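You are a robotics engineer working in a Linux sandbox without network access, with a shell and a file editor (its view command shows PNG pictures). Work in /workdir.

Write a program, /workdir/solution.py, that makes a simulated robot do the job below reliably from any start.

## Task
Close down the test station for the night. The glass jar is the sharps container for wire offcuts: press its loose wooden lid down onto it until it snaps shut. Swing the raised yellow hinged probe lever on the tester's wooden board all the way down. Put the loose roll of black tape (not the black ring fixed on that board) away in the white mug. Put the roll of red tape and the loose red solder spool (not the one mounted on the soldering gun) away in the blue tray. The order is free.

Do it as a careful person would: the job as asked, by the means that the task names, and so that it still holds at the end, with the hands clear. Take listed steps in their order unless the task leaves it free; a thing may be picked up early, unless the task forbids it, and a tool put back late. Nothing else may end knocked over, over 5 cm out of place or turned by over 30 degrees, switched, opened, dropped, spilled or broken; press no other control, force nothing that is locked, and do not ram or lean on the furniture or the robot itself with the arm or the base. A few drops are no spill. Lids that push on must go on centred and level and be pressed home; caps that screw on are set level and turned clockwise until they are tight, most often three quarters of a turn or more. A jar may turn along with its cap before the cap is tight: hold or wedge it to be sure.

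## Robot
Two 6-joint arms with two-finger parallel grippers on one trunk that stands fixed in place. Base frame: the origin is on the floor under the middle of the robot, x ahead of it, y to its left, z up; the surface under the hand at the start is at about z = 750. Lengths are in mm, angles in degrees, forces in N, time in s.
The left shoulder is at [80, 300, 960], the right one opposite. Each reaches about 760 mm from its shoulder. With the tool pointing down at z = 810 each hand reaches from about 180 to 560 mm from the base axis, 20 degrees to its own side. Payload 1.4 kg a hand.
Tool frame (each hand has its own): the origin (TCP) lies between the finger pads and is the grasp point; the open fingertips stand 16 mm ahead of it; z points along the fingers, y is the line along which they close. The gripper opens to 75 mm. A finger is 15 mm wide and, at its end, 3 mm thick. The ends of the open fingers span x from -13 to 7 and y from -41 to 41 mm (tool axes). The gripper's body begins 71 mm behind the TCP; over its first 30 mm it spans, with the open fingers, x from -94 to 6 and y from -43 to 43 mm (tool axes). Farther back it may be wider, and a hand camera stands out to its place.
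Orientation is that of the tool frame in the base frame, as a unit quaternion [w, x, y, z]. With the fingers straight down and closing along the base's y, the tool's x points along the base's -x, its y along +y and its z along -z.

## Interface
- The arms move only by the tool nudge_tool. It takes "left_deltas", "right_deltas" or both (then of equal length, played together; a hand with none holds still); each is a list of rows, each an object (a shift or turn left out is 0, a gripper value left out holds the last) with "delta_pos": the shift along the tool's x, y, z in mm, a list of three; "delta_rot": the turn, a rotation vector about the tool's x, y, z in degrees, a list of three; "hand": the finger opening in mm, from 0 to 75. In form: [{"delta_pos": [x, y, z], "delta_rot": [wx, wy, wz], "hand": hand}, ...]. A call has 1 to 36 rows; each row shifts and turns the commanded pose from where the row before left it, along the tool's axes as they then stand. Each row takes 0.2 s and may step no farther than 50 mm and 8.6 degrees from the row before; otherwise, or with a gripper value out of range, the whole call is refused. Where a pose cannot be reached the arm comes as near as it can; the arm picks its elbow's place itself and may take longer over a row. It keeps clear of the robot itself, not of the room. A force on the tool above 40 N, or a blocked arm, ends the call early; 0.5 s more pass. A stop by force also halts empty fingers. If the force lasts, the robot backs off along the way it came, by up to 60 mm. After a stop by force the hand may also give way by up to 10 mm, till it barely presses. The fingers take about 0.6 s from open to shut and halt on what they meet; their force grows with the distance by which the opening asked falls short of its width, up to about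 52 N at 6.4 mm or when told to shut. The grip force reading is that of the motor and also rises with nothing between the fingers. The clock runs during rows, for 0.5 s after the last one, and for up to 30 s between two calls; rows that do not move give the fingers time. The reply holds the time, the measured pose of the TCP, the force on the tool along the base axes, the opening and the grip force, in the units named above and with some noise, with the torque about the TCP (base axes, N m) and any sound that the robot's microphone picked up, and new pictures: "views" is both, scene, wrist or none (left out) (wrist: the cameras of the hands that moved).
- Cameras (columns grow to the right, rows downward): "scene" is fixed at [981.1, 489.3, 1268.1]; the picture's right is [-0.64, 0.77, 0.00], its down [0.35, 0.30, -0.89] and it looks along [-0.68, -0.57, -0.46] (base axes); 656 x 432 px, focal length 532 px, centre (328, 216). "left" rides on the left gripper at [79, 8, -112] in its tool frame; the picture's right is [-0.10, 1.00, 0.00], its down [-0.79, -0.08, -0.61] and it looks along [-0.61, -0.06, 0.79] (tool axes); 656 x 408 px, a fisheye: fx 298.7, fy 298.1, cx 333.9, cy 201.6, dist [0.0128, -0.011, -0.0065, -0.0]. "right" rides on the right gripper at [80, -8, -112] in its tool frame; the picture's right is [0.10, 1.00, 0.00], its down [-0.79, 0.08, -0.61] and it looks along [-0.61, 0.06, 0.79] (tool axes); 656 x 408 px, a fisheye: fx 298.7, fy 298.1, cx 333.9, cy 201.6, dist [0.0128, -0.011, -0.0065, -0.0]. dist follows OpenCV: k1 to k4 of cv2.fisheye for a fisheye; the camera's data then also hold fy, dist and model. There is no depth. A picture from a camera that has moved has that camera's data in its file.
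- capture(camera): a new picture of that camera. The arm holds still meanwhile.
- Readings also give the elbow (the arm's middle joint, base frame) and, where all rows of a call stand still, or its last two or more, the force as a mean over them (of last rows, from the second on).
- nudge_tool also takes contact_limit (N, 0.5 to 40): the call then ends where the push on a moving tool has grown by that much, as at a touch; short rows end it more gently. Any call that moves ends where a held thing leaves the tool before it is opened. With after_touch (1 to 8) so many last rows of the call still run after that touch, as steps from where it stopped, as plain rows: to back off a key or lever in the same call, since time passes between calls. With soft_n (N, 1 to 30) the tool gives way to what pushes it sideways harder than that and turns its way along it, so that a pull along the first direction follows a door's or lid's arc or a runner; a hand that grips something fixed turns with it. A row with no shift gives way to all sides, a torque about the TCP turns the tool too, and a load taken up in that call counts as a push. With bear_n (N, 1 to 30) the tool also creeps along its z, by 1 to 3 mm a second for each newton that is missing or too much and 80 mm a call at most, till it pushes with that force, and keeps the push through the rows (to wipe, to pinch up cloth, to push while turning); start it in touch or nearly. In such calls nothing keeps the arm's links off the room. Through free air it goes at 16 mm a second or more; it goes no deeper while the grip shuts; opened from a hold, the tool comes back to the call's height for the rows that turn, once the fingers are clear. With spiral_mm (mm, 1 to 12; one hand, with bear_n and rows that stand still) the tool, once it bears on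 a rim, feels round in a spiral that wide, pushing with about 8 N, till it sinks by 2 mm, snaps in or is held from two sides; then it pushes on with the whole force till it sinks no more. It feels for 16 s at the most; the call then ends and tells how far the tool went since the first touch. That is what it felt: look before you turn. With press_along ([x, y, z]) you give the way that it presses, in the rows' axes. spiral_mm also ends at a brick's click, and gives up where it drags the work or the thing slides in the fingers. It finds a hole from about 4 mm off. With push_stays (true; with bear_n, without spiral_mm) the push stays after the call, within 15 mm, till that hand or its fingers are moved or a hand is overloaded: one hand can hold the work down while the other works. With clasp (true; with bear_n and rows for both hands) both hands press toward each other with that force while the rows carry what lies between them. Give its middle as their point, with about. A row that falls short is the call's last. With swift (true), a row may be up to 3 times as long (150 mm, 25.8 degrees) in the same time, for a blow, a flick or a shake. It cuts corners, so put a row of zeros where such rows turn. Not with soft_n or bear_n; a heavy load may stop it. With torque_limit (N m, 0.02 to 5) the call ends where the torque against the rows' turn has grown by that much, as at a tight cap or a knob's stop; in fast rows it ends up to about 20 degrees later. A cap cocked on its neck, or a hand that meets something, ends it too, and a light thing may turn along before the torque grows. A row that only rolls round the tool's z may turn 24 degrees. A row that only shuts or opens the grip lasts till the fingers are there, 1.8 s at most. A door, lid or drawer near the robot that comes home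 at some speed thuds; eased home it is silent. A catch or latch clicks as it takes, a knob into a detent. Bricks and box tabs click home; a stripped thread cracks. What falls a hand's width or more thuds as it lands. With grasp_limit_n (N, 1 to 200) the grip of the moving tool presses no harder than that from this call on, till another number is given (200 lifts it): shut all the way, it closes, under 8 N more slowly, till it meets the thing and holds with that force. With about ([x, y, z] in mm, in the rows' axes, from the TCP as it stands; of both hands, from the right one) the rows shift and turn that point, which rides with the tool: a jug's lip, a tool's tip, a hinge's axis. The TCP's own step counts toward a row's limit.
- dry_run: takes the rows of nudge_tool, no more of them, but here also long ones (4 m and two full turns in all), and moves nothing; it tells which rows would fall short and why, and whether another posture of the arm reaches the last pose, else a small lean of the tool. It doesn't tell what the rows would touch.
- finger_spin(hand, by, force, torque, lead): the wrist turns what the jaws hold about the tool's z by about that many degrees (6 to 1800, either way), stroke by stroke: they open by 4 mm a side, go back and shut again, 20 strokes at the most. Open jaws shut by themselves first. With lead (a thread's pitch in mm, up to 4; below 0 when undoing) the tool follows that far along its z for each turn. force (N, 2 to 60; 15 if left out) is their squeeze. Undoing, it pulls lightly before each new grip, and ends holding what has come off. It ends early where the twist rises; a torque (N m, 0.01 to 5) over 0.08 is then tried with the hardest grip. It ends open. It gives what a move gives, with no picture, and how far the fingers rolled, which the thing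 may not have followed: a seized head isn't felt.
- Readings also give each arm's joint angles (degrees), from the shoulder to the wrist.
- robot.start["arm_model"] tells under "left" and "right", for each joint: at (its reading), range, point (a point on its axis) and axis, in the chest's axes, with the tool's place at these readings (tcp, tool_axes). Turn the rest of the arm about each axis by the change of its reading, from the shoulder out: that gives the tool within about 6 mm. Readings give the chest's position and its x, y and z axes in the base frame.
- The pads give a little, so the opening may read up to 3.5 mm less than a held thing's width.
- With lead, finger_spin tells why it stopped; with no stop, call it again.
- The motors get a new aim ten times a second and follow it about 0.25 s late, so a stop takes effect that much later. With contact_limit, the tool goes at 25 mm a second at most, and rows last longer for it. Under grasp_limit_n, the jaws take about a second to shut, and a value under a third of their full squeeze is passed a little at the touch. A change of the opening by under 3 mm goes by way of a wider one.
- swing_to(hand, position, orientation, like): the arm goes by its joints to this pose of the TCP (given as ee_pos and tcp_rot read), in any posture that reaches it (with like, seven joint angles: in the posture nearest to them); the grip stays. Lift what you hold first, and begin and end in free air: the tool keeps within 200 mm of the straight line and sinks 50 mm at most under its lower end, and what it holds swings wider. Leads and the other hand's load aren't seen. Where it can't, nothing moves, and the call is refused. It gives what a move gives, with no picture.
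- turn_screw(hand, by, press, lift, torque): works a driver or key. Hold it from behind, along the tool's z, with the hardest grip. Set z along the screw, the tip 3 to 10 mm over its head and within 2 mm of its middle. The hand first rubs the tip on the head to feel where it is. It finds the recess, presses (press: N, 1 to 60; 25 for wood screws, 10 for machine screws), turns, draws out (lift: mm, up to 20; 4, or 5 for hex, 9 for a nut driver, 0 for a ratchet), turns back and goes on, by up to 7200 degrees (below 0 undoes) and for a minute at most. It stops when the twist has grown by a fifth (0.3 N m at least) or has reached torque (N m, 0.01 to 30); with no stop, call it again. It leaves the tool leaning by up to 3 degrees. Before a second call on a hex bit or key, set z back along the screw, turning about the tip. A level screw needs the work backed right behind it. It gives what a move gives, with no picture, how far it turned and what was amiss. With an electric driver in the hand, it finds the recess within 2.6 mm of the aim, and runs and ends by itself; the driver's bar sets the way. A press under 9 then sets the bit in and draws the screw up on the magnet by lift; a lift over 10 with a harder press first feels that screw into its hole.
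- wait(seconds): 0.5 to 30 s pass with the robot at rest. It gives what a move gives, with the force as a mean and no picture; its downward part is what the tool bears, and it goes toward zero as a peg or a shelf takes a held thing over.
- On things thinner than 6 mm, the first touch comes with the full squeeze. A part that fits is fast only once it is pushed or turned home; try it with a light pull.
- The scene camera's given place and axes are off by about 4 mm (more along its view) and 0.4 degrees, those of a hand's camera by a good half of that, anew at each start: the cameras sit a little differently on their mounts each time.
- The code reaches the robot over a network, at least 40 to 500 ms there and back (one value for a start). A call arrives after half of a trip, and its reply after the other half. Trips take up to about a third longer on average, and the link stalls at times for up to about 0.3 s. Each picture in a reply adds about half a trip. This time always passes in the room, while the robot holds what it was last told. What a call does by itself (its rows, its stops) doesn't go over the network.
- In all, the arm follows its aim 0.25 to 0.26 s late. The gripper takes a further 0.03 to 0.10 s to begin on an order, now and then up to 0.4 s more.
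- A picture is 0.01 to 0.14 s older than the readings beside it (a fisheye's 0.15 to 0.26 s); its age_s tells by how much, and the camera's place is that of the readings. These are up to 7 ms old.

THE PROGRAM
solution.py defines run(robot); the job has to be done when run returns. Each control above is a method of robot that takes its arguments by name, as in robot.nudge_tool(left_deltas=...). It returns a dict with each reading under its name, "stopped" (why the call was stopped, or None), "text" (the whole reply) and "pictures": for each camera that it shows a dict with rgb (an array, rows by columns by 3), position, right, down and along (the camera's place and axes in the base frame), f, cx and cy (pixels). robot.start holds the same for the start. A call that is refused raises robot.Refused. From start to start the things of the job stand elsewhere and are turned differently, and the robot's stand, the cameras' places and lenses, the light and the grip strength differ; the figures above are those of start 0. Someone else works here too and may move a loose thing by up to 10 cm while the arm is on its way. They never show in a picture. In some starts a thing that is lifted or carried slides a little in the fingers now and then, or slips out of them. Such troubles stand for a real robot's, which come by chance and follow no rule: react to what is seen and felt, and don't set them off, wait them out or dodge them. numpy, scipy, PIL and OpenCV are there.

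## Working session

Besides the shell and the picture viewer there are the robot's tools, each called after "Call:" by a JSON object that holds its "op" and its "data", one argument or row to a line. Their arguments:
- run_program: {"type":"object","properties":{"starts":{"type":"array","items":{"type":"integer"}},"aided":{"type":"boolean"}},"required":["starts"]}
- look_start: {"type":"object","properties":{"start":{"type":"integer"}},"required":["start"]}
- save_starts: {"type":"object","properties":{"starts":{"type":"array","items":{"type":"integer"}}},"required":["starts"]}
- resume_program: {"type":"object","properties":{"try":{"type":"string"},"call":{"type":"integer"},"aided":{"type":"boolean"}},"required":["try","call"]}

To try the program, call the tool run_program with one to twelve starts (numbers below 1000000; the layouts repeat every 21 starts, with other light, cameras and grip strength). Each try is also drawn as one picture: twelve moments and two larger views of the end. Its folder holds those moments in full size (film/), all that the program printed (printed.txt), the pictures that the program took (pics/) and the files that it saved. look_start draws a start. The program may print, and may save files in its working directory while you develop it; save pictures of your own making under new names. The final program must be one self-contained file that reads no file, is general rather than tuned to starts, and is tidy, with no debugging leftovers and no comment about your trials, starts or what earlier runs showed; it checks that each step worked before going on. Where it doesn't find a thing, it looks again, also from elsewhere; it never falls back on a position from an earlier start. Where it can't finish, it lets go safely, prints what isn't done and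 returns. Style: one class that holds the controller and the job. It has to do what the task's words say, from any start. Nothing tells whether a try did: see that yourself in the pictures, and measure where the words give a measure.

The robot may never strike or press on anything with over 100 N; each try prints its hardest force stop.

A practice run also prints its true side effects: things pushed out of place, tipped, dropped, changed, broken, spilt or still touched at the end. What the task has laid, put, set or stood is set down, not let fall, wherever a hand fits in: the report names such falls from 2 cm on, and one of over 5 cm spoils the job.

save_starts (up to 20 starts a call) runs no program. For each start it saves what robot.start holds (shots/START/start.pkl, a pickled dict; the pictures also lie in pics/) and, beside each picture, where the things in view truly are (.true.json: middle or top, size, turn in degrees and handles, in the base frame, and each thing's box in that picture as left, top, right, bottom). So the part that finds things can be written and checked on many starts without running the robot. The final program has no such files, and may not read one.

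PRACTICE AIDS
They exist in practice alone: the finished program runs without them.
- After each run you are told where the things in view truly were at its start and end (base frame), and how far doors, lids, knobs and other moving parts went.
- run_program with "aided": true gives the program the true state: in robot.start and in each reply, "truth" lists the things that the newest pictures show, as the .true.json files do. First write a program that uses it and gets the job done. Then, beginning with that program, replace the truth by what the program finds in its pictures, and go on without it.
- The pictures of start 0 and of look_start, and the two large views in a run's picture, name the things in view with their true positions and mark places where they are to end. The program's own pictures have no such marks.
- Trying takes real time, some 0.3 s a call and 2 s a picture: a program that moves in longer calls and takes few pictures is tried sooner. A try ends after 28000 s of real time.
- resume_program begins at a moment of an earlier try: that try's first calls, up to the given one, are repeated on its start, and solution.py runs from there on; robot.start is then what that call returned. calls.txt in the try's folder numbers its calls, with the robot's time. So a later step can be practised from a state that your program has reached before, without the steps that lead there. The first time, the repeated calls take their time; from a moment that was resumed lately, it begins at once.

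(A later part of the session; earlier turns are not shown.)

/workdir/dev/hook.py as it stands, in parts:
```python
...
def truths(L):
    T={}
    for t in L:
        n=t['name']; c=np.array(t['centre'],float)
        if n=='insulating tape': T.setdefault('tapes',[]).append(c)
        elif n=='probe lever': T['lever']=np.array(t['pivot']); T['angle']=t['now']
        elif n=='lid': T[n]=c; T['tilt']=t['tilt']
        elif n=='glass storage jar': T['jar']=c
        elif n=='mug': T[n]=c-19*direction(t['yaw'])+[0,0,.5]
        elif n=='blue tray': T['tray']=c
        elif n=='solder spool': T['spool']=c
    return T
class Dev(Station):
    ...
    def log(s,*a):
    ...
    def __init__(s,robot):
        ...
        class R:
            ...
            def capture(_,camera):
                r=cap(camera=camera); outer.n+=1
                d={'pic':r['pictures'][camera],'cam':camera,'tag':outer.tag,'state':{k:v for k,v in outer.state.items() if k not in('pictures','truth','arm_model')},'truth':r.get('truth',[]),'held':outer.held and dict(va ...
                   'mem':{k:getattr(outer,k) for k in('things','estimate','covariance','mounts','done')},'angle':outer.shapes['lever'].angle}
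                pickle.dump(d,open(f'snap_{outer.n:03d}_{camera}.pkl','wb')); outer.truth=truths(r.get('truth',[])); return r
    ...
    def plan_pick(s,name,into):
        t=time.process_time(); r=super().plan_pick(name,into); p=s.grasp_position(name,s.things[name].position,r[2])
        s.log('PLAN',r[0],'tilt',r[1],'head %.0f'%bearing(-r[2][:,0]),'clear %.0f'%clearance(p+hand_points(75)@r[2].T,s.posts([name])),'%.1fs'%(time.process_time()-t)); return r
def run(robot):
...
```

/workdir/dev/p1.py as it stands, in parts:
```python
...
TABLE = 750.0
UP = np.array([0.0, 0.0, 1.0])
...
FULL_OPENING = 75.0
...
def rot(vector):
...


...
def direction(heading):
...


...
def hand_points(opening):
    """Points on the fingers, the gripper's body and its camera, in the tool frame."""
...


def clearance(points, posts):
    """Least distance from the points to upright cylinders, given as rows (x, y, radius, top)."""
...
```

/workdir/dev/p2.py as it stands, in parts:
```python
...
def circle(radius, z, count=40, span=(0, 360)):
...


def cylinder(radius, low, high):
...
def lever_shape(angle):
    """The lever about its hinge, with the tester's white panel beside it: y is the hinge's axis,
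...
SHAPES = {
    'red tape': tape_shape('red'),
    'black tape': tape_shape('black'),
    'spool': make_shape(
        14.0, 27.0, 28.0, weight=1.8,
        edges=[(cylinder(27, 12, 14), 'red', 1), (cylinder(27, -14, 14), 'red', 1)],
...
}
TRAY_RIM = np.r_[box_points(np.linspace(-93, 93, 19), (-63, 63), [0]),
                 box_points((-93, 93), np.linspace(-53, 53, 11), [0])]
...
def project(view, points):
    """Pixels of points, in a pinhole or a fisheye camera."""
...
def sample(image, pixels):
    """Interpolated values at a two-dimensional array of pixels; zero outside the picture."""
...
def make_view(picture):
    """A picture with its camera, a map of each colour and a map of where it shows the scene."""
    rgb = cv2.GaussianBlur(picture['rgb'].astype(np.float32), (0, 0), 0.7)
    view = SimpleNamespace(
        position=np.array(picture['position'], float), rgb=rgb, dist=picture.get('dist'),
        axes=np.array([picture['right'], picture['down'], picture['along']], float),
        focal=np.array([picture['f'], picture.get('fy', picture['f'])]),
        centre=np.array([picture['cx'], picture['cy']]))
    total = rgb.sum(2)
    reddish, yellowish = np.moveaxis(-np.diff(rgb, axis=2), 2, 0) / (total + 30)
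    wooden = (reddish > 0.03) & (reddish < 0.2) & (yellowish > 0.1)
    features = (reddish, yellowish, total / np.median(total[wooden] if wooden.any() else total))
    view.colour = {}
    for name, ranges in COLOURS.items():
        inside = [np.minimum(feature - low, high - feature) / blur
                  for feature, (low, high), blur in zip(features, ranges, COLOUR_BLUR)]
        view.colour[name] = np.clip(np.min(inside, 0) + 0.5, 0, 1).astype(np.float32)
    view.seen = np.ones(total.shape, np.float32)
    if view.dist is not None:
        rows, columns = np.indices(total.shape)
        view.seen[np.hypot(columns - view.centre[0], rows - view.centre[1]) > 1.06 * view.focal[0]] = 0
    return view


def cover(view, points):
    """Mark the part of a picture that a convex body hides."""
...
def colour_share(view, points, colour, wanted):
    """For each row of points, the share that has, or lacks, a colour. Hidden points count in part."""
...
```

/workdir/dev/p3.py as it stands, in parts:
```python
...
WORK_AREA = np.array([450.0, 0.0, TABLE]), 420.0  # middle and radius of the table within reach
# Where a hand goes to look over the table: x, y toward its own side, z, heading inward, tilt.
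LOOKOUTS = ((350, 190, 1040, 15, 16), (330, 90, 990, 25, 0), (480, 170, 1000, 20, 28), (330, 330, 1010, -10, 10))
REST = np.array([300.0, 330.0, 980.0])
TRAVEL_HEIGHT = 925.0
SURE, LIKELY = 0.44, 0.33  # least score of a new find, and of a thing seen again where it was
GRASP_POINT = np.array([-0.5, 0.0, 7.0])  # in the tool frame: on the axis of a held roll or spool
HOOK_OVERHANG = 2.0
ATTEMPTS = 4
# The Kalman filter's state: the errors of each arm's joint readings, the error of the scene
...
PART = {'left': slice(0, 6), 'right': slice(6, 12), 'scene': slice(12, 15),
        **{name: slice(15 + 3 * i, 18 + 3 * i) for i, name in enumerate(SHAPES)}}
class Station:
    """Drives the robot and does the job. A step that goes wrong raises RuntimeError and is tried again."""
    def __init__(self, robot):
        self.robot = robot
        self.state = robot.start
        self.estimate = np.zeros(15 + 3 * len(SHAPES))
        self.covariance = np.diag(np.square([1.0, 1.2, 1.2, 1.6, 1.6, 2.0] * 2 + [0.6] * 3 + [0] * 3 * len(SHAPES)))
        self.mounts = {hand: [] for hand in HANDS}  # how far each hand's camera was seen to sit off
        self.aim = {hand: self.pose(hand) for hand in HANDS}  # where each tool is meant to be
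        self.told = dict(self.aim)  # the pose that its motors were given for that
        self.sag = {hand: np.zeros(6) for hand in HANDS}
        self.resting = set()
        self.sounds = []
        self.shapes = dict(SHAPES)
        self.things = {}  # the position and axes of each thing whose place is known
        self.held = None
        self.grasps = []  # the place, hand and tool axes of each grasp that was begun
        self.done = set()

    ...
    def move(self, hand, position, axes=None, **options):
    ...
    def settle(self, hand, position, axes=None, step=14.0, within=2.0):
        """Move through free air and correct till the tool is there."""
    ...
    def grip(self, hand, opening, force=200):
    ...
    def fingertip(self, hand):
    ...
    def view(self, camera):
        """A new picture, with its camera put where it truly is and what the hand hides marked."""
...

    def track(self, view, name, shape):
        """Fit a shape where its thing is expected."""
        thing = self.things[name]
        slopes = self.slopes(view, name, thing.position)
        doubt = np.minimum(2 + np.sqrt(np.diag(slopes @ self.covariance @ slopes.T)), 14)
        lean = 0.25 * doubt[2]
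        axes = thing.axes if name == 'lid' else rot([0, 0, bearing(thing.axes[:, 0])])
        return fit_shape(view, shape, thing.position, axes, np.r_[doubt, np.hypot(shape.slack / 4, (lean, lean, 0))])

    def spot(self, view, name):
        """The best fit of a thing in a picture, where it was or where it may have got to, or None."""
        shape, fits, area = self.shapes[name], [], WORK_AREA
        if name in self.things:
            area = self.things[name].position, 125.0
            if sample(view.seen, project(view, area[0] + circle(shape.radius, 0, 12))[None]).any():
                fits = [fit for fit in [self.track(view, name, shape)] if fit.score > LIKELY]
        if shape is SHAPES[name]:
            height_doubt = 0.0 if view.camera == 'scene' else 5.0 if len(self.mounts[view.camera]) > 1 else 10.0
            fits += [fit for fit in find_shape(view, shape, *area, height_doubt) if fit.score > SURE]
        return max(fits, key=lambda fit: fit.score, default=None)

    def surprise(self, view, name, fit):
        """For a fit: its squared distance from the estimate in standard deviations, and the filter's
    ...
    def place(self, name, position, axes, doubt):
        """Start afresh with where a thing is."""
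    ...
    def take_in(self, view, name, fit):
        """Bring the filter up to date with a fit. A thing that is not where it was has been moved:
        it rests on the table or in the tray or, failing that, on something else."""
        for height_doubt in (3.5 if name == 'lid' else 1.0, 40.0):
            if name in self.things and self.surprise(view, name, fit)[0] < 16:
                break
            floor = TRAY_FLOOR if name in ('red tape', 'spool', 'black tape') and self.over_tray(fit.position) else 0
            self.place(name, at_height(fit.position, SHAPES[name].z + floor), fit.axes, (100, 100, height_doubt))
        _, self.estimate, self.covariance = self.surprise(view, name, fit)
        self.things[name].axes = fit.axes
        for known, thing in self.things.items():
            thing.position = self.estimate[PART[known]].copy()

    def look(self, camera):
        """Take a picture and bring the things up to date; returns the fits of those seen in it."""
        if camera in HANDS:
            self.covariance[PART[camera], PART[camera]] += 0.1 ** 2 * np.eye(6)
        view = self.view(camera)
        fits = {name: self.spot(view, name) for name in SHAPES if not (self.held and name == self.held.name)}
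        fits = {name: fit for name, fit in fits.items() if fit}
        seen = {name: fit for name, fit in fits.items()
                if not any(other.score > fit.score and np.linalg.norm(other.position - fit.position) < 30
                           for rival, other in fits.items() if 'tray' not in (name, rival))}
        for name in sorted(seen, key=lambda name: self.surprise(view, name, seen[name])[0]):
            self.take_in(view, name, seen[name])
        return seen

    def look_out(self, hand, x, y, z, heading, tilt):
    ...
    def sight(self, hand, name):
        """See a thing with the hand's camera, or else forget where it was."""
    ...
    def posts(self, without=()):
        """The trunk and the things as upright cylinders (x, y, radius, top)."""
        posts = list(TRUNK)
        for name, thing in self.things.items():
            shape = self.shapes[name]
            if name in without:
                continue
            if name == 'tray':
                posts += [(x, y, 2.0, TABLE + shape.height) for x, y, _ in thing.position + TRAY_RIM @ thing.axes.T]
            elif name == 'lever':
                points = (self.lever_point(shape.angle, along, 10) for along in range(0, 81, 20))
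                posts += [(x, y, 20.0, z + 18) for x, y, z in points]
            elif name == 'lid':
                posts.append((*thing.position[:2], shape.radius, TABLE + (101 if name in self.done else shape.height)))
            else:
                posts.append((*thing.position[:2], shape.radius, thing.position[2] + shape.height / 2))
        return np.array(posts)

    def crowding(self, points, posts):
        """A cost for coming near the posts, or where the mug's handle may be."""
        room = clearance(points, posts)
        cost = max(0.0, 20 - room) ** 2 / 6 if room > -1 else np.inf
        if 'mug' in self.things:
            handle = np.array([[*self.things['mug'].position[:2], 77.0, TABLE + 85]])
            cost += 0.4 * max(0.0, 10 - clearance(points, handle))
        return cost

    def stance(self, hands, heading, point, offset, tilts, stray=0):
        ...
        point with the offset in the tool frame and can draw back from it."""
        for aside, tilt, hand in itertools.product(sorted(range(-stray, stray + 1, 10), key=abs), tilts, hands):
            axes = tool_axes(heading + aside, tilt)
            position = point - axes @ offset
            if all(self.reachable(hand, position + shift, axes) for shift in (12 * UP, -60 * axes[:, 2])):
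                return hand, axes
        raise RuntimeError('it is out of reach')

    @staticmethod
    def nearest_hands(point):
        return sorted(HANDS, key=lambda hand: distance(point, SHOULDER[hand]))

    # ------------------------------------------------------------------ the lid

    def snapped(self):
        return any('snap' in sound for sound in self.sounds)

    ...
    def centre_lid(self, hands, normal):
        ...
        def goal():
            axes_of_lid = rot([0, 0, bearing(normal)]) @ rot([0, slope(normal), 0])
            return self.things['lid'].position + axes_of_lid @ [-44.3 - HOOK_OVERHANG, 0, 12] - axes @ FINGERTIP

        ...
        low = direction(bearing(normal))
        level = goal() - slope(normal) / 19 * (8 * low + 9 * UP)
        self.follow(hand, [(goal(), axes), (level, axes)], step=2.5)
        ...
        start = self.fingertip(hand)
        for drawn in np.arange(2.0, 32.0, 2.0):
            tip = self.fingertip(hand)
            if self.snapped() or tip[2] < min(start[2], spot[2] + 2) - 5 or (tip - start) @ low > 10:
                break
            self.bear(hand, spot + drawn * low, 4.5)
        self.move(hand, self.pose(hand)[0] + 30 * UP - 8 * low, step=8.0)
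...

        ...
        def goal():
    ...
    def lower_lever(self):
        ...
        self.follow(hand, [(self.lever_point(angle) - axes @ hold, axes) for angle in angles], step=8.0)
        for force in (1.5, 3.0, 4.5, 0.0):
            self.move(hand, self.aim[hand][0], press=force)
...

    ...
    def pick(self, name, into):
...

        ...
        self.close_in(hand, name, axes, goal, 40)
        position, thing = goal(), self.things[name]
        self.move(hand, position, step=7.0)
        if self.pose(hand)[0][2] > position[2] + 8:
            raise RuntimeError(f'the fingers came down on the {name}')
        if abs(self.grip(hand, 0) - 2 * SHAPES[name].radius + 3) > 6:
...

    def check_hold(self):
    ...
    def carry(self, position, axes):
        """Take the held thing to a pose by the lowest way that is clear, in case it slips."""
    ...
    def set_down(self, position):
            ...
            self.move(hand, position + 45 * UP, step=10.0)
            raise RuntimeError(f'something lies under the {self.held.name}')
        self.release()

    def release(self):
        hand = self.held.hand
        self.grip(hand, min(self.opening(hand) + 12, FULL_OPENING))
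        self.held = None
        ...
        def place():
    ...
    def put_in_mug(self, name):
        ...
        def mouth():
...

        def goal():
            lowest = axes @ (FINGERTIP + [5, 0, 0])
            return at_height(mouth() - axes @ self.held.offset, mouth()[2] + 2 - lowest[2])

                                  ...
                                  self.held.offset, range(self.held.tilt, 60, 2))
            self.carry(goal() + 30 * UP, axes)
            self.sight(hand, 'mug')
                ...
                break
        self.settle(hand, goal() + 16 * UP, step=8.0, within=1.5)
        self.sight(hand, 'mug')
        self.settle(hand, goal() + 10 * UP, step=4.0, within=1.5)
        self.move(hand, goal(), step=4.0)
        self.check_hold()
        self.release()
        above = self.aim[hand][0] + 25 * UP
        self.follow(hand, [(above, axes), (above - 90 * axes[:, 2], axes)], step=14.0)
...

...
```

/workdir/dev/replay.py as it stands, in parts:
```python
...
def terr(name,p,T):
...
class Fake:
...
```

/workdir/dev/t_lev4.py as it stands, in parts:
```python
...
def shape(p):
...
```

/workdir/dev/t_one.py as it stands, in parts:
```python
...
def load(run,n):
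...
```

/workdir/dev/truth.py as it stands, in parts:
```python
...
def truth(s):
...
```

View /workdir/dev/z.png

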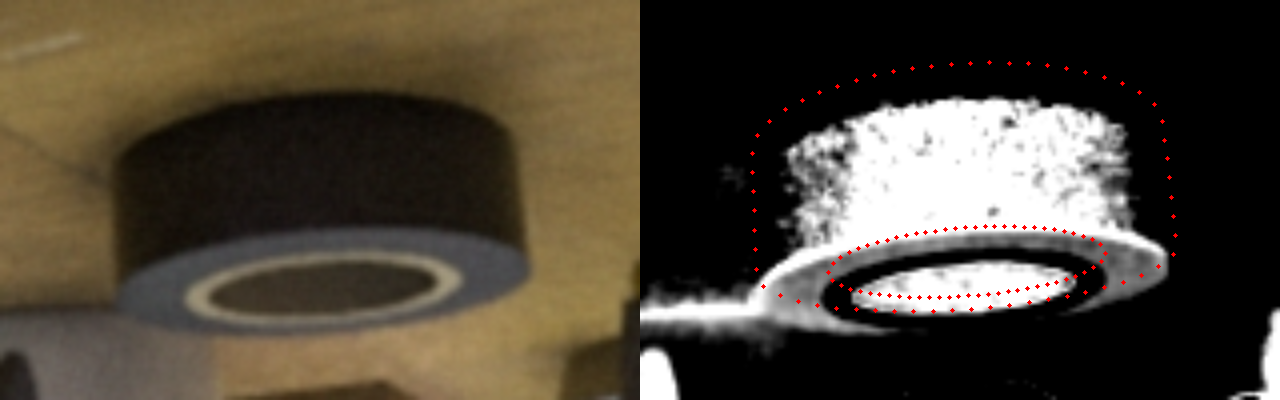

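```bash
cd /workdir/dev; cp p2.py /tmp/p2_old.py; cp p3.py /tmp/p3_old.py; python3 - <<'E'
def edit(f,pairs):
    s=open(f).read()
    for a,b in pairs:
        assert s.count(a)==1,(s.count(a),a)
        s=s.replace(a,b)
    open(f,'w').write(s)
edit('p2.py',[("""    'lit':""","""    'dark': ((-1.0, 0.17), (-1.0, 1.0), (-1, 0.36)),
    'lit':"""),
("""    view.seen = np.ones(""","""    view.colour['black'] = np.maximum(view.colour['black'], view.colour['dark'])
    view.seen = np.ones("""),
("""TRAY_RIM = np.r_""","""# The middle line of the mug's handle, for each direction in which it may point.
HANDLES = np.array([np.array([(52, 0, 33), (63, 0, 28), (70, 0, 18), (71, 0, 5), (66, 0, -8), (56, 0, -17)])
                    @ rot([0, 0, turn]).T for turn in range(0, 360, 6)])
TRAY_RIM = np.r_""")])
edit('p3.py',[
("SURE, LIKELY = 0.44, 0.33  # least score of a new find, and of a thing seen again where it was",
 "# Least scores: of a thing seen again where it was, of a new find, and of a find that overrules\n# a place which is out of view.\nLIKELY, SURE, CERTAIN = 0.33, 0.44, 0.56\nSURPRISING = 16.0  # squared standard deviations"),
("HOOK_OVERHANG = 2.0\n","LID_TOUCH = 39.5  # how far from its middle the lid is tipped level\n"),
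("LOOKOUTS = ((350, 190, 1040, 15, 16), (330, 90, 990, 25, 0),","LOOKOUTS = ((350, 190, 1040, 15, 19), (330, 90, 990, 25, 8),"),
("(330, 330, 1010, -10, 10))","(330, 330, 1010, -10, 14))"),
("""        self.held = None
        self.grasps""","""        self.handle_votes = np.zeros(len(HANDLES))
        self.held = None
        self.grasps"""),
("""    def track(self, view, name, shape):
        \"\"\"Fit a shape where its thing is expected.\"\"\"""","""    def track(self, view, name, shape, shifted=0.0):
        \"\"\"Fit a shape where its thing is expected, give or take so far.\"\"\""""),
("slopes.T)), 14)\n","slopes.T)), 14) + [shifted, shifted, 0]\n"),
("""        shape, fits, area = self.shapes[name], [], WORK_AREA
        if name in self.things:
            area = self.things[name].position, 125.0
            if sample(view.seen, project(view, area[0] + circle(shape.radius, 0, 12))[None]).any():
                fits = [fit for fit in [self.track(view, name, shape)] if fit.score > LIKELY]
""","""        shape, fits, area, needed = self.shapes[name], [], WORK_AREA, SURE
        if name in self.things:
            area = self.things[name].position, 125.0
            in_view = sample(view.seen, project(view, area[0] + circle(shape.radius, 0, 12))[None]).mean()
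            needed = SURE if in_view > 0.6 else CERTAIN
            if in_view > 0:
                fits += [fit for fit in [self.track(view, name, shape)] if fit.score > LIKELY]
            if in_view > 0 and name == 'tray':
                fits += [fit for fit in [self.track(view, name, shape, 28.0)] if fit.score > SURE]
"""),
("height_doubt) if fit.score > SURE]","height_doubt) if fit.score > needed]"),
("self.surprise(view, name, fit)[0] < 16:","self.surprise(view, name, fit)[0] < SURPRISING:"),
("""        fits = {name: self.spot(view, name) for name in SHAPES if not (self.held and name == self.held.name)}
""","""        left_out = self.held and self.held.name, camera == 'scene' and 'tray'  # the jar hides the tray there
        fits = {name: self.spot(view, name) for name in SHAPES if name not in left_out}
"""),
("""        for name in sorted(seen, key=lambda name: self.surprise(view, name, seen[name])[0]):
            self.take_in(view, name, seen[name])
        return seen
""","""        surprises = {name: self.surprise(view, name, seen[name])[0] for name in seen if name in self.things}
        if sum(surprise > SURPRISING for surprise in surprises.values()) > 1:  # rather, the camera is off
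            self.covariance[PART[camera], PART[camera]] += 4 * np.eye(len(view.hinges))
        for name in sorted(seen, key=lambda name: surprises.get(name, np.inf)):
            self.take_in(view, name, seen[name])
        if 'mug' in seen:
            self.handle_votes += colour_share(view, seen['mug'].position + HANDLES, 'white', True)
        return seen
"""),
("""            else:
                posts.append((*thing.position[:2], shape.radius, thing.position[2] + shape.height / 2))
""","""            else:
                posts.append((*thing.position[:2], shape.radius, thing.position[2] + shape.height / 2))
            if name == 'mug':
                posts += [(x, y, 12.0, z + 8) for x, y, z in thing.position + HANDLES[self.handle_votes.argmax()]]
"""),
("""    def crowding(self, points, posts):
        \"\"\"A cost for coming near the posts, or where the mug's handle may be.\"\"\"
        room = clearance(points, posts)
        cost = max(0.0, 20 - room) ** 2 / 6 if room > -1 else np.inf
        if 'mug' in self.things:
            handle = np.array([[*self.things['mug'].position[:2], 77.0, TABLE + 85]])
            cost += 0.4 * max(0.0, 10 - clearance(points, handle))
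        return cost
""","""    @staticmethod
    def crowding(points, posts):
        \"\"\"A cost for coming near the posts.\"\"\"
        room = clearance(points, posts)
        return max(0.0, 20 - room) ** 2 / 6 if room > -1 else np.inf
"""),
("[-44.3 - HOOK_OVERHANG, 0, 12]","[-LID_TOUCH, 0, 12]"),
("(8 * low + 9 * UP)","(7 * low + 10 * UP)"),
("""        for drawn in np.arange(2.0, 32.0, 2.0):
            tip = self.fingertip(hand)
            if self.snapped() or tip[2] < min(start[2], spot[2] + 2) - 5 or (tip - start) @ low > 10:
                break
""","""        for drawn in range(4, 48, 3):
            tip = self.fingertip(hand)
            if self.snapped() or tip[2] < min(start[2], spot[2] + 4) - 5 or (tip - start) @ low > 22:
                break
"""),
("for force in (1.5, 3.0, 4.5, 0.0):","for force in (1.5, 3.0, 4.5, 1.5):"),
("""        position, thing = goal(), self.things[name]
""","""        position, thing = goal(), self.things[name]
        if clearance(position + hand_points(FULL_OPENING) @ axes.T, self.posts(without=[name])) < -3:
            raise RuntimeError(f'something has been put next to the {name}')
"""),
("mouth()[2] + 2 - lowest[2])","mouth()[2] + 5 - lowest[2])"),
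("""        self.settle(hand, goal() + 16 * UP, step=8.0, within=1.5)
        self.sight(hand, 'mug')
        self.settle(hand, goal() + 10 * UP, step=4.0, within=1.5)
        self.move(hand, goal(), step=4.0)
        self.check_hold()
        self.release()
""","""        self.settle(hand, goal() + 14 * UP, step=8.0, within=1.5)
        self.sight(hand, 'mug')
        self.settle(hand, goal() + 8 * UP, step=4.0, within=1.5)
        self.settle(hand, goal(), step=4.0)
        self.check_hold()
        for _ in range(4):  # fingers that have sunk into the mug cannot open, and must not stay spread
            if self.grip(hand, 72) > 69 or self.grip(hand, 45) < 50:
                break
            self.move(hand, self.aim[hand][0] + 5 * UP)
        self.held = None
"""),
("""            raise RuntimeError(f'something lies under the {self.held.name}')
        self.release()

    def release(self):
        hand = self.held.hand
        self.grip""","""            raise RuntimeError(f'something lies under the {self.held.name}')
        self.grip"""),
("self.carry(goal() + 30 * UP, axes)","self.carry(goal() + 27 * UP, axes)"),
])
edit('hook.py',[("'mounts','done')","'mounts','done','handle_votes')"),
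("        elif n=='mug': T[n]=c-19*direction(t['yaw'])+[0,0,.5]\n","        elif n=='mug': T[n]=c-19*direction(t['yaw'])+[0,0,.5]; T['myaw']=t['yaw']%360\n"),
("s.log('PLAN',r[0],","s.log('PLAN','handle',s.handle_votes.argmax()*6,s.truth.get('myaw'),r[0],")])
E
cat > t_reg.py <<'E'
"""replay whole runs; report false sightings, misses of the handle, mean scores"""
from replay import *
import collections
for run in sorted(glob.glob('/workdir/runs/'+sys.argv[2]+'_start*'))[int(sys.argv[1])::2]:
    R=Fake(); S=None; sc=collections.defaultdict(list); bad=[]; hs=[]; yaw=None
    for f in sorted(glob.glob(run+'/snap*.pkl')):
        d=R.d=pickle.load(open(f,'rb'))
        if S is None: R.start=d['state']; S=Station(R)
        S.state=d['state']; S.held=d.get('held') and SimpleNamespace(**d['held'])
        if S.held: S.things.pop(S.held.name,None)
        T=truths(d['truth']); S.shapes['lever']=lever_shape(int(T['angle'])) if T.get('angle',95)<94 else S.shapes['lever']
        for k in list(S.things):
            if k in d['mem']['things'] and k in('lid',) and 'lid' in T and abs(S.things[k].position[2]-T['lid'][2])>4 and int(f.split('snap_')[1][:3])>4: S.place(k,d['mem']['things'][k].position,np.eye(3),(8,8,4))
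        seen=S.look(d['cam']); E={k:terr(k,S.things[k].position,T) for k in seen}; E={k:e for k,e in E.items() if e is not None}
        for k,v in seen.items(): sc[k].append(v.score)
        if len(E)>1:
            m=np.median(list(E.values()),0); bad+=[(f.split('snap_')[1][:3],k,round(float(seen[k].score),2),(e-m).round().tolist()) for k,e in E.items() if np.linalg.norm(e-m)>(8 if k!='lever' else 12) and int(f.split('snap_')[1][:3])>2]
        yaw=next((t['yaw'] for t in d['truth'] if t['name']=='mug'),yaw)
        if yaw is not None: hs.append(int((S.handle_votes.argmax()*6-yaw+180)%360-180))
    print(run[-11:],' '.join(f'{k[:3]}{len(v)}:{np.mean(v):.2f}' for k,v in sorted(sc.items())),'handle',hs[2::4],bad,flush=True)
E
export OMP_NUM_THREADS=1; time (python3 t_reg.py 0 '01[79]' > /tmp/a0 2>&1 &  python3 t_reg.py 1 '01[79]' > /tmp/a1 2>&1; wait); cat /tmp/a0 /tmp/a1
```

```text
017_start21 bla14:0.71 lev23:0.52 lid25:0.62 mug22:0.53 red16:0.64 spo15:0.67 tra18:0.59 handle [-140, -146, -146, -146, -146, -146, -146] []
017_start27 bla19:0.73 lev24:0.53 lid19:0.64 mug26:0.53 red21:0.66 spo23:0.65 tra21:0.66 handle [95, -31, -31, -31, -31, -31, -31, -31] [('005', 'lid', 0.76, [-11.0, -9.0, -5.0]), ('006', 'lid', 0.79, [-8.0, -6.0, -5.0])]
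019_start43 bla14:0.75 lev18:0.58 lid22:0.64 mug18:0.56 red17:0.65 spo15:0.69 tra16:0.61 handle [-1, -145, -145, -145, -151, -139] []
019_start45 bla15:0.68 lev17:0.54 lid21:0.58 mug24:0.53 red14:0.59 spo20:0.69 tra17:0.59 handle [1, 55, 55, 61, 55, 55, 7] []
019_start47 bla16:0.68 lev16:0.53 lid20:0.61 mug18:0.50 red16:0.64 spo17:0.70 tra15:0.69 handle [-2, 4, 4, 4, 82, 4] []
019_start50 bla12:0.71 lev19:0.56 lid24:0.59 mug17:0.52 red18:0.62 spo16:0.65 tra16:0.64 handle [1, -5, -5, -5, -5, -5] []
017_start24 bla17:0.72 lev27:0.51 lid30:0.58 mug30:0.54 red23:0.58 spo27:0.69 tra23:0.60 handle [7, 49, 49, 49, 49, 49, 49, 49] []
017_start30 bla12:0.71 lev22:0.56 lid24:0.62 mug22:0.51 red17:0.62 spo15:0.66 tra16:0.59 handle [-7, -79, -79, -79, -79, -79, -80] []
019_start44 bla13:0.71 lev21:0.54 lid27:0.64 mug22:0.53 red21:0.61 spo19:0.69 tra21:0.62 handle [-98, -2, 82, 82, 82, 76, 76] []
019_start46 bla14:0.70 lev19:0.51 lid25:0.60 mug23:0.52 red15:0.61 spo18:0.64 tra17:0.63 handle [-70, -22, 152, 152, 110, -4, -4] []
019_start49 bla11:0.67 lev19:0.58 lid19:0.62 mug18:0.56 red16:0.64 spo14:0.68 tra15:0.65 handle [-9, 9, 9, -9, -3, -2] []
019_start52 bla20:0.71 lev23:0.56 lid25:0.63 mug25:0.53 red22:0.59 spo23:0.65 tra18:0.65 handle [4, -110, -104, -104, -110, -104, -104, -104] [('009', 'black tape', 0.7, [-15.0, -4.0, 0.0]), ('009', 'mug', 0.43, [17.0, 15.0, 1.0]), ('009', 'lever', 0.66, [11.0, 13.0, -1.0]), ('010', 'mug', 0.34, [9.0, 7.0, 0.0]), ('020', 'red tape', 0.35, [6.0, 12.0, -30.0]), ('022', 'red tape', 0.61, [5.0, -6.0, -0.0]), ('023', 'red tape', 0.61, [5.0, -6.0, -0.0])]
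real	3m23.611s
user	6m26.793s
sys	0m4.030s
```

```bash
cd /workdir/dev; cat > ed.py <<'E'
def edit(f,pairs):
    s=open('/workdir/dev/'+f).read()
    for a,b in pairs:
        assert s.count(a)==1,(s.count(a),a)
        s=s.replace(a,b)
    open('/workdir/dev/'+f,'w').write(s)
E
python3 - <<'E'
from ed import edit
edit('p3.py',[("""        if 'mug' in seen:
""","""        if 'mug' in seen:
            cover(view, seen['mug'].position + cylinder(41, -48, 49))
"""),
("""        for name in sorted(seen, key=lambda name: surprises.get(name, np.inf)):
""","""        seen = {name: fit for name, fit in seen.items() if fit.score > SURE or surprises[name] < SURPRISING}
        for name in sorted(seen, key=lambda name: surprises.get(name, np.inf)):
""")])
E
cat > t_handle.py <<'E'
from t_one import *
for run in sorted(glob.glob('/workdir/runs/01[79]_start*'))[int(sys.argv[1])::2]:
    votes=np.zeros(60); hs=[]; yaw=None
    for n in range(3,len(glob.glob(run+'/snap*'))-5):
        S,d,T=load(run.split('/')[-1],n); yaw=next((t['yaw'] for t in d['truth'] if t['name']=='mug'),yaw)
        if 'mug' not in S.things or yaw is None: continue
        v=S.view(d['cam']); f=S.track(v,'mug',SHAPES['mug'])
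        if f.score>LIKELY:
            cover(v,f.position+cylinder(41,-48,49)); votes+=colour_share(v,f.position+HANDLES,'white',True); hs.append(int((votes.argmax()*6-yaw+180)%360-180))
    print(run[-11:],yaw,hs[::2],flush=True)
E
export OMP_NUM_THREADS=1; (python3 t_handle.py 0 > /tmp/a0 2>&1 &  python3 t_handle.py 1 > /tmp/a1 2>&1; wait); cat /tmp/a0 /tmp/a1
```

```text
017_start21 146.0 [-8, 16, -2, 4, 4, 4, 4, 4]
017_start27 43.0 [5, 5, 5, 5, 5, 5, 5, 5, 5, 5, 5]
019_start43 151.0 [-7, -1, -1, -1, -1, -1]
019_start45 11.0 [7, 1, 1, 1, 1, 1, 1, 1]
019_start47 -64.0 [4, 4, 4, 4, 4, 4]
019_start50 -109.0 [121, 97, 1, 1, 1, 1, 1]
017_start24 11.0 [-89, 1, 1, 1, 1, 1, 1, 1, 1, 7, 7]
017_start30 73.0 [-25, -91, -85, -85, -85, 5, 5, 5]
019_start44 -88.0 [4, 4, 4, -2, 4, 4, 4, 4, 4]
019_start46 -134.0 [2, 2, 2, 2, 2, 2, 2, 2]
019_start49 -135.0 [165, 117, 117, 117, 117, -3]
019_start52 116.0 [-8, -8, -8, -2, -2, -2, -2, -2, -2, -2]
```

```bash
cd /workdir; ls; ls dev; cat dev/mk.sh 2>/dev/null || cat mk.sh; wc -l dev/p1.py dev/p2.py dev/p3.py dev/hook.py
```

```text
__pycache__
dev
pics
runs
shots
solution.py
start0
a_col.py
a_fric.py
c_data.pkl
c_data.py
c_fing.py
c_fing2.py
c_fit.py
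cam.py
d1.py
e1.py
e2.py
e3.py
e4.py
e5.py
e6.py
e7.py
e8.py
ed.py
fing.npy
hook.py
lib.py
lidlog.py
m0.png
m18.png
m9.png
mk.sh
montage.py
p1.py
p2.py
p3.py
replay.py
snaps.py
sumlog.sh
t_close.py
t_clut.py
t_col.py
t_handle.py
t_lev.py
t_lev2.py
t_lev3.py
t_lev4.py
t_one.py
t_panel.py
t_pitch.py
t_plan.py
t_reg.py
t_scene.py
t_wrist.py
t_zoom.py
truth.py
v1
vt.py
z.png
z2.png
#!/bin/bash
cd /workdir/dev; cat p1.py p2.py p3.py "$@" > /workdir/solution.py; python3 -m pyflakes /workdir/solution.py 2>/dev/null; python3 -m py_compile /workdir/solution.py
  145 dev/p1.py
  251 dev/p2.py
  727 dev/p3.py
   60 dev/hook.py
 1183 total
```

```bash
cd /workdir/dev; cat p1.py
```

```text
"""Close down the test station: snap the jar's lid shut, lower the probe lever, and put the
black tape in the mug and the red tape and the solder spool in the tray.

Lengths are in mm, angles in degrees, forces in N. Positions are in the robot's base frame.
"""
import itertools
from types import SimpleNamespace

import cv2
import numpy as np
from scipy.ndimage import gaussian_filter1d
from scipy.spatial.transform import Rotation

TABLE = 750.0
UP = np.array([0.0, 0.0, 1.0])

# ---------------------------------------------------------------------------- arm and hand

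HANDS = ('left', 'right')
SHOULDER = {'left': np.array([60.0, 300.0, 960.0]), 'right': np.array([60.0, -300.0, 960.0])}
SHOULDER_OFFSET, UPPER_ARM, FOREARM, WRIST_LINK, ELBOW_OFFSET = 20.0, 264.0, 252.2, 73.9, 13.75
WRIST_TO_TCP = np.array([44.0, 0.0, 166.4])
# Joints: shoulder turn, shoulder pitch, elbow, wrist pitch, wrist side, wrist roll.
JOINT_MIN = np.array([-100.0, -40.0, 26.0, -85.0, -80.0, -113.0])
JOINT_MAX = np.array([100.0, 110.0, 165.0, 77.0, 80.0, 113.0])
JOINT_SPARE = np.array([3.0, 3.0, 9.0, 3.0, 3.0, 3.0])  # kept from the limits in planning
JOINT_STIFFNESS = np.array([80.0, 80.0, 80.0, 12.0, 12.0, 12.0])  # N m per radian
JOINT_LAG = np.array([0.2, 0.9, 0.2, 0.15, 0.25, 0.2])  # how far friction holds a joint back
FINGERTIP = np.array([2.0, 0.0, 16.0])
# Cross-sections of a finger along the tool's z: (z, least x, greatest x, thickness).
FINGER = np.array([(-70, -92, 7, 24), (-52, -92, 7, 24), (-40, -58, 7, 19), (-30, -44, 7, 14), (-20, -30.5, 7, 8.8),
                   (-12, -25.5, 7, 6.9), (-4, -20, 7, 5), (4, -13, 7, 3.7), (12, -6, 7, 2.5), (16, -0.5, 5, 2.7)])
FULL_OPENING = 75.0
# The robot's own crossbar and shoulders, as upright cylinders (x, y, radius, top).
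TRUNK = [(-9837.0, 0.0, 10000.0, 862.0), (60.0, 300.0, 60.0, 1010.0), (60.0, -300.0, 60.0, 1010.0)]


def rot(vector):
    return Rotation.from_rotvec(np.radians(vector)).as_matrix()


def rotation_vector(matrix):
    return np.degrees(Rotation.from_matrix(matrix).as_rotvec())


def direction(heading):
    return np.array([np.cos(np.radians(heading)), np.sin(np.radians(heading)), 0.0])


def bearing(vector):
    return float(np.degrees(np.arctan2(vector[1], vector[0])))


def slope(normal):
    """Angle between a vector and the vertical."""
    return float(np.degrees(np.arctan2(np.hypot(normal[0], normal[1]), normal[2])))


def distance(a, b):
    """Horizontal distance between two points."""
    return float(np.hypot(a[0] - b[0], a[1] - b[1]))


def at_height(point, z):
    return np.array([point[0], point[1], z], float)


def tool_axes(heading, tilt):
    """Fingers down, closing across the heading, and swung toward the heading by the tilt."""
    return rot([0, 0, heading]) @ rot([0, -tilt, 0]) @ np.diag([-1.0, 1.0, -1.0])


def poses_between(start, end, step=None, count=None):
    """Poses along the straight way from one pose to another, the last of them the end."""
    shift, turn = end[0] - start[0], rotation_vector(start[1].T @ end[1])
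    count = count or int(max(np.linalg.norm(shift) / step, np.linalg.norm(turn) / 5.5)) + 1
    return [(start[0] + shift * share, start[1] @ rot(turn * share)) for share in np.arange(1, count + 1) / count]


def inverse_kinematics(hand, position, axes):
    """Joint angles for a pose. Beyond the arm's reach the elbow comes out straight."""
    wrist = position - axes @ WRIST_TO_TCP - SHOULDER[hand]
    turn = bearing(wrist)
    out, z = direction(turn), axes[:, 2]
    side = np.arcsin(np.clip(z @ direction(turn + 90), -1, 1))
    pitch = np.arctan2(z @ out, z[2]) % (2 * np.pi)
    u = wrist @ out - SHOULDER_OFFSET - WRIST_LINK * np.sin(pitch)
    v = wrist[2] - WRIST_LINK * np.cos(pitch)
    cosine = (u * u + v * v - UPPER_ARM ** 2 - FOREARM ** 2) / (2 * UPPER_ARM * FOREARM)
    bend = np.arccos(np.clip(cosine, -1, 1))
    shoulder = np.arctan2(u, v) - np.arctan2(FOREARM * np.sin(bend), UPPER_ARM + FOREARM * np.cos(bend))
    elbow = bend + np.radians(ELBOW_OFFSET)
    unrolled = np.cos(pitch) * out - np.sin(pitch) * UP
    roll = np.arctan2(axes[:, 0] @ np.cross(z, unrolled), axes[:, 0] @ unrolled)
    return np.r_[turn, np.degrees([shoulder, elbow, pitch - shoulder - elbow, side, roll])]


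def forward_kinematics(hand, q):
    """The tool's position and axes, and a point on and the direction of each joint's axis."""
    plane = rot([0, 0, q[0]])
    shoulder = SHOULDER[hand] + SHOULDER_OFFSET * plane[:, 0]
    elbow = shoulder + UPPER_ARM * (plane @ rot([0, q[1], 0]))[:, 2]
    knuckle = elbow + FOREARM * (plane @ rot([0, q[1] + q[2] - ELBOW_OFFSET, 0]))[:, 2]
    link = plane @ rot([0, q[1] + q[2] + q[3], 0])
    wrist = knuckle + WRIST_LINK * link[:, 2]
    axes = link @ rot([-q[4], 0, 0]) @ rot([0, 0, q[5]])
    points = np.array([SHOULDER[hand], shoulder, elbow, knuckle, wrist, wrist])
    hinges = np.array([UP, plane[:, 1], plane[:, 1], plane[:, 1], -link[:, 0], axes[:, 2]])
    return wrist + axes @ WRIST_TO_TCP, axes, points, hinges


def press_offsets(hand, q, force):
    """How far each soft joint must be commanded past its angle for the fingertips to press down."""
    position, axes, points, hinges = forward_kinematics(hand, q)
    moments = np.cross(position + axes @ FINGERTIP - points, -force * UP) / 1000
    return np.degrees((hinges * moments).sum(1) / JOINT_STIFFNESS)


def box_points(xs, ys, zs):
    return np.array(list(itertools.product(xs, ys, zs)), float)


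def finger_points(opening, side, sections=FINGER):
    """Points on one finger (side 1 or -1), in the tool frame."""
    return np.concatenate([box_points(np.linspace(low, high, 4), side * (opening / 2 + np.array([0, thickness])), [z])
                           for z, low, high, thickness in sections])


def hand_points(opening):
    """Points on the fingers, the gripper's body and its camera, in the tool frame."""
    body = box_points(np.linspace(-94, 6, 5), np.linspace(-43, 43, 5), (-70, -95))
    camera = box_points((72, 104), (-24, 0, 24), (-106, -138))
    bracket = box_points((25, 50), (-10, 10), [-120])
    return np.concatenate([finger_points(opening, 1), finger_points(opening, -1), body, camera, bracket])


def clearance(points, posts):
    """Least distance from the points to upright cylinders, given as rows (x, y, radius, top)."""
    if len(posts) == 0:
        return np.inf
    aside = np.linalg.norm(points[:, None, :2] - posts[:, :2], axis=2) - posts[:, 2]
    above = points[:, None, 2] - posts[:, 3]
    outside = np.hypot(np.maximum(aside, 0), np.maximum(above, 0))
    return float((outside + np.minimum(np.maximum(aside, above), 0)).min())
```

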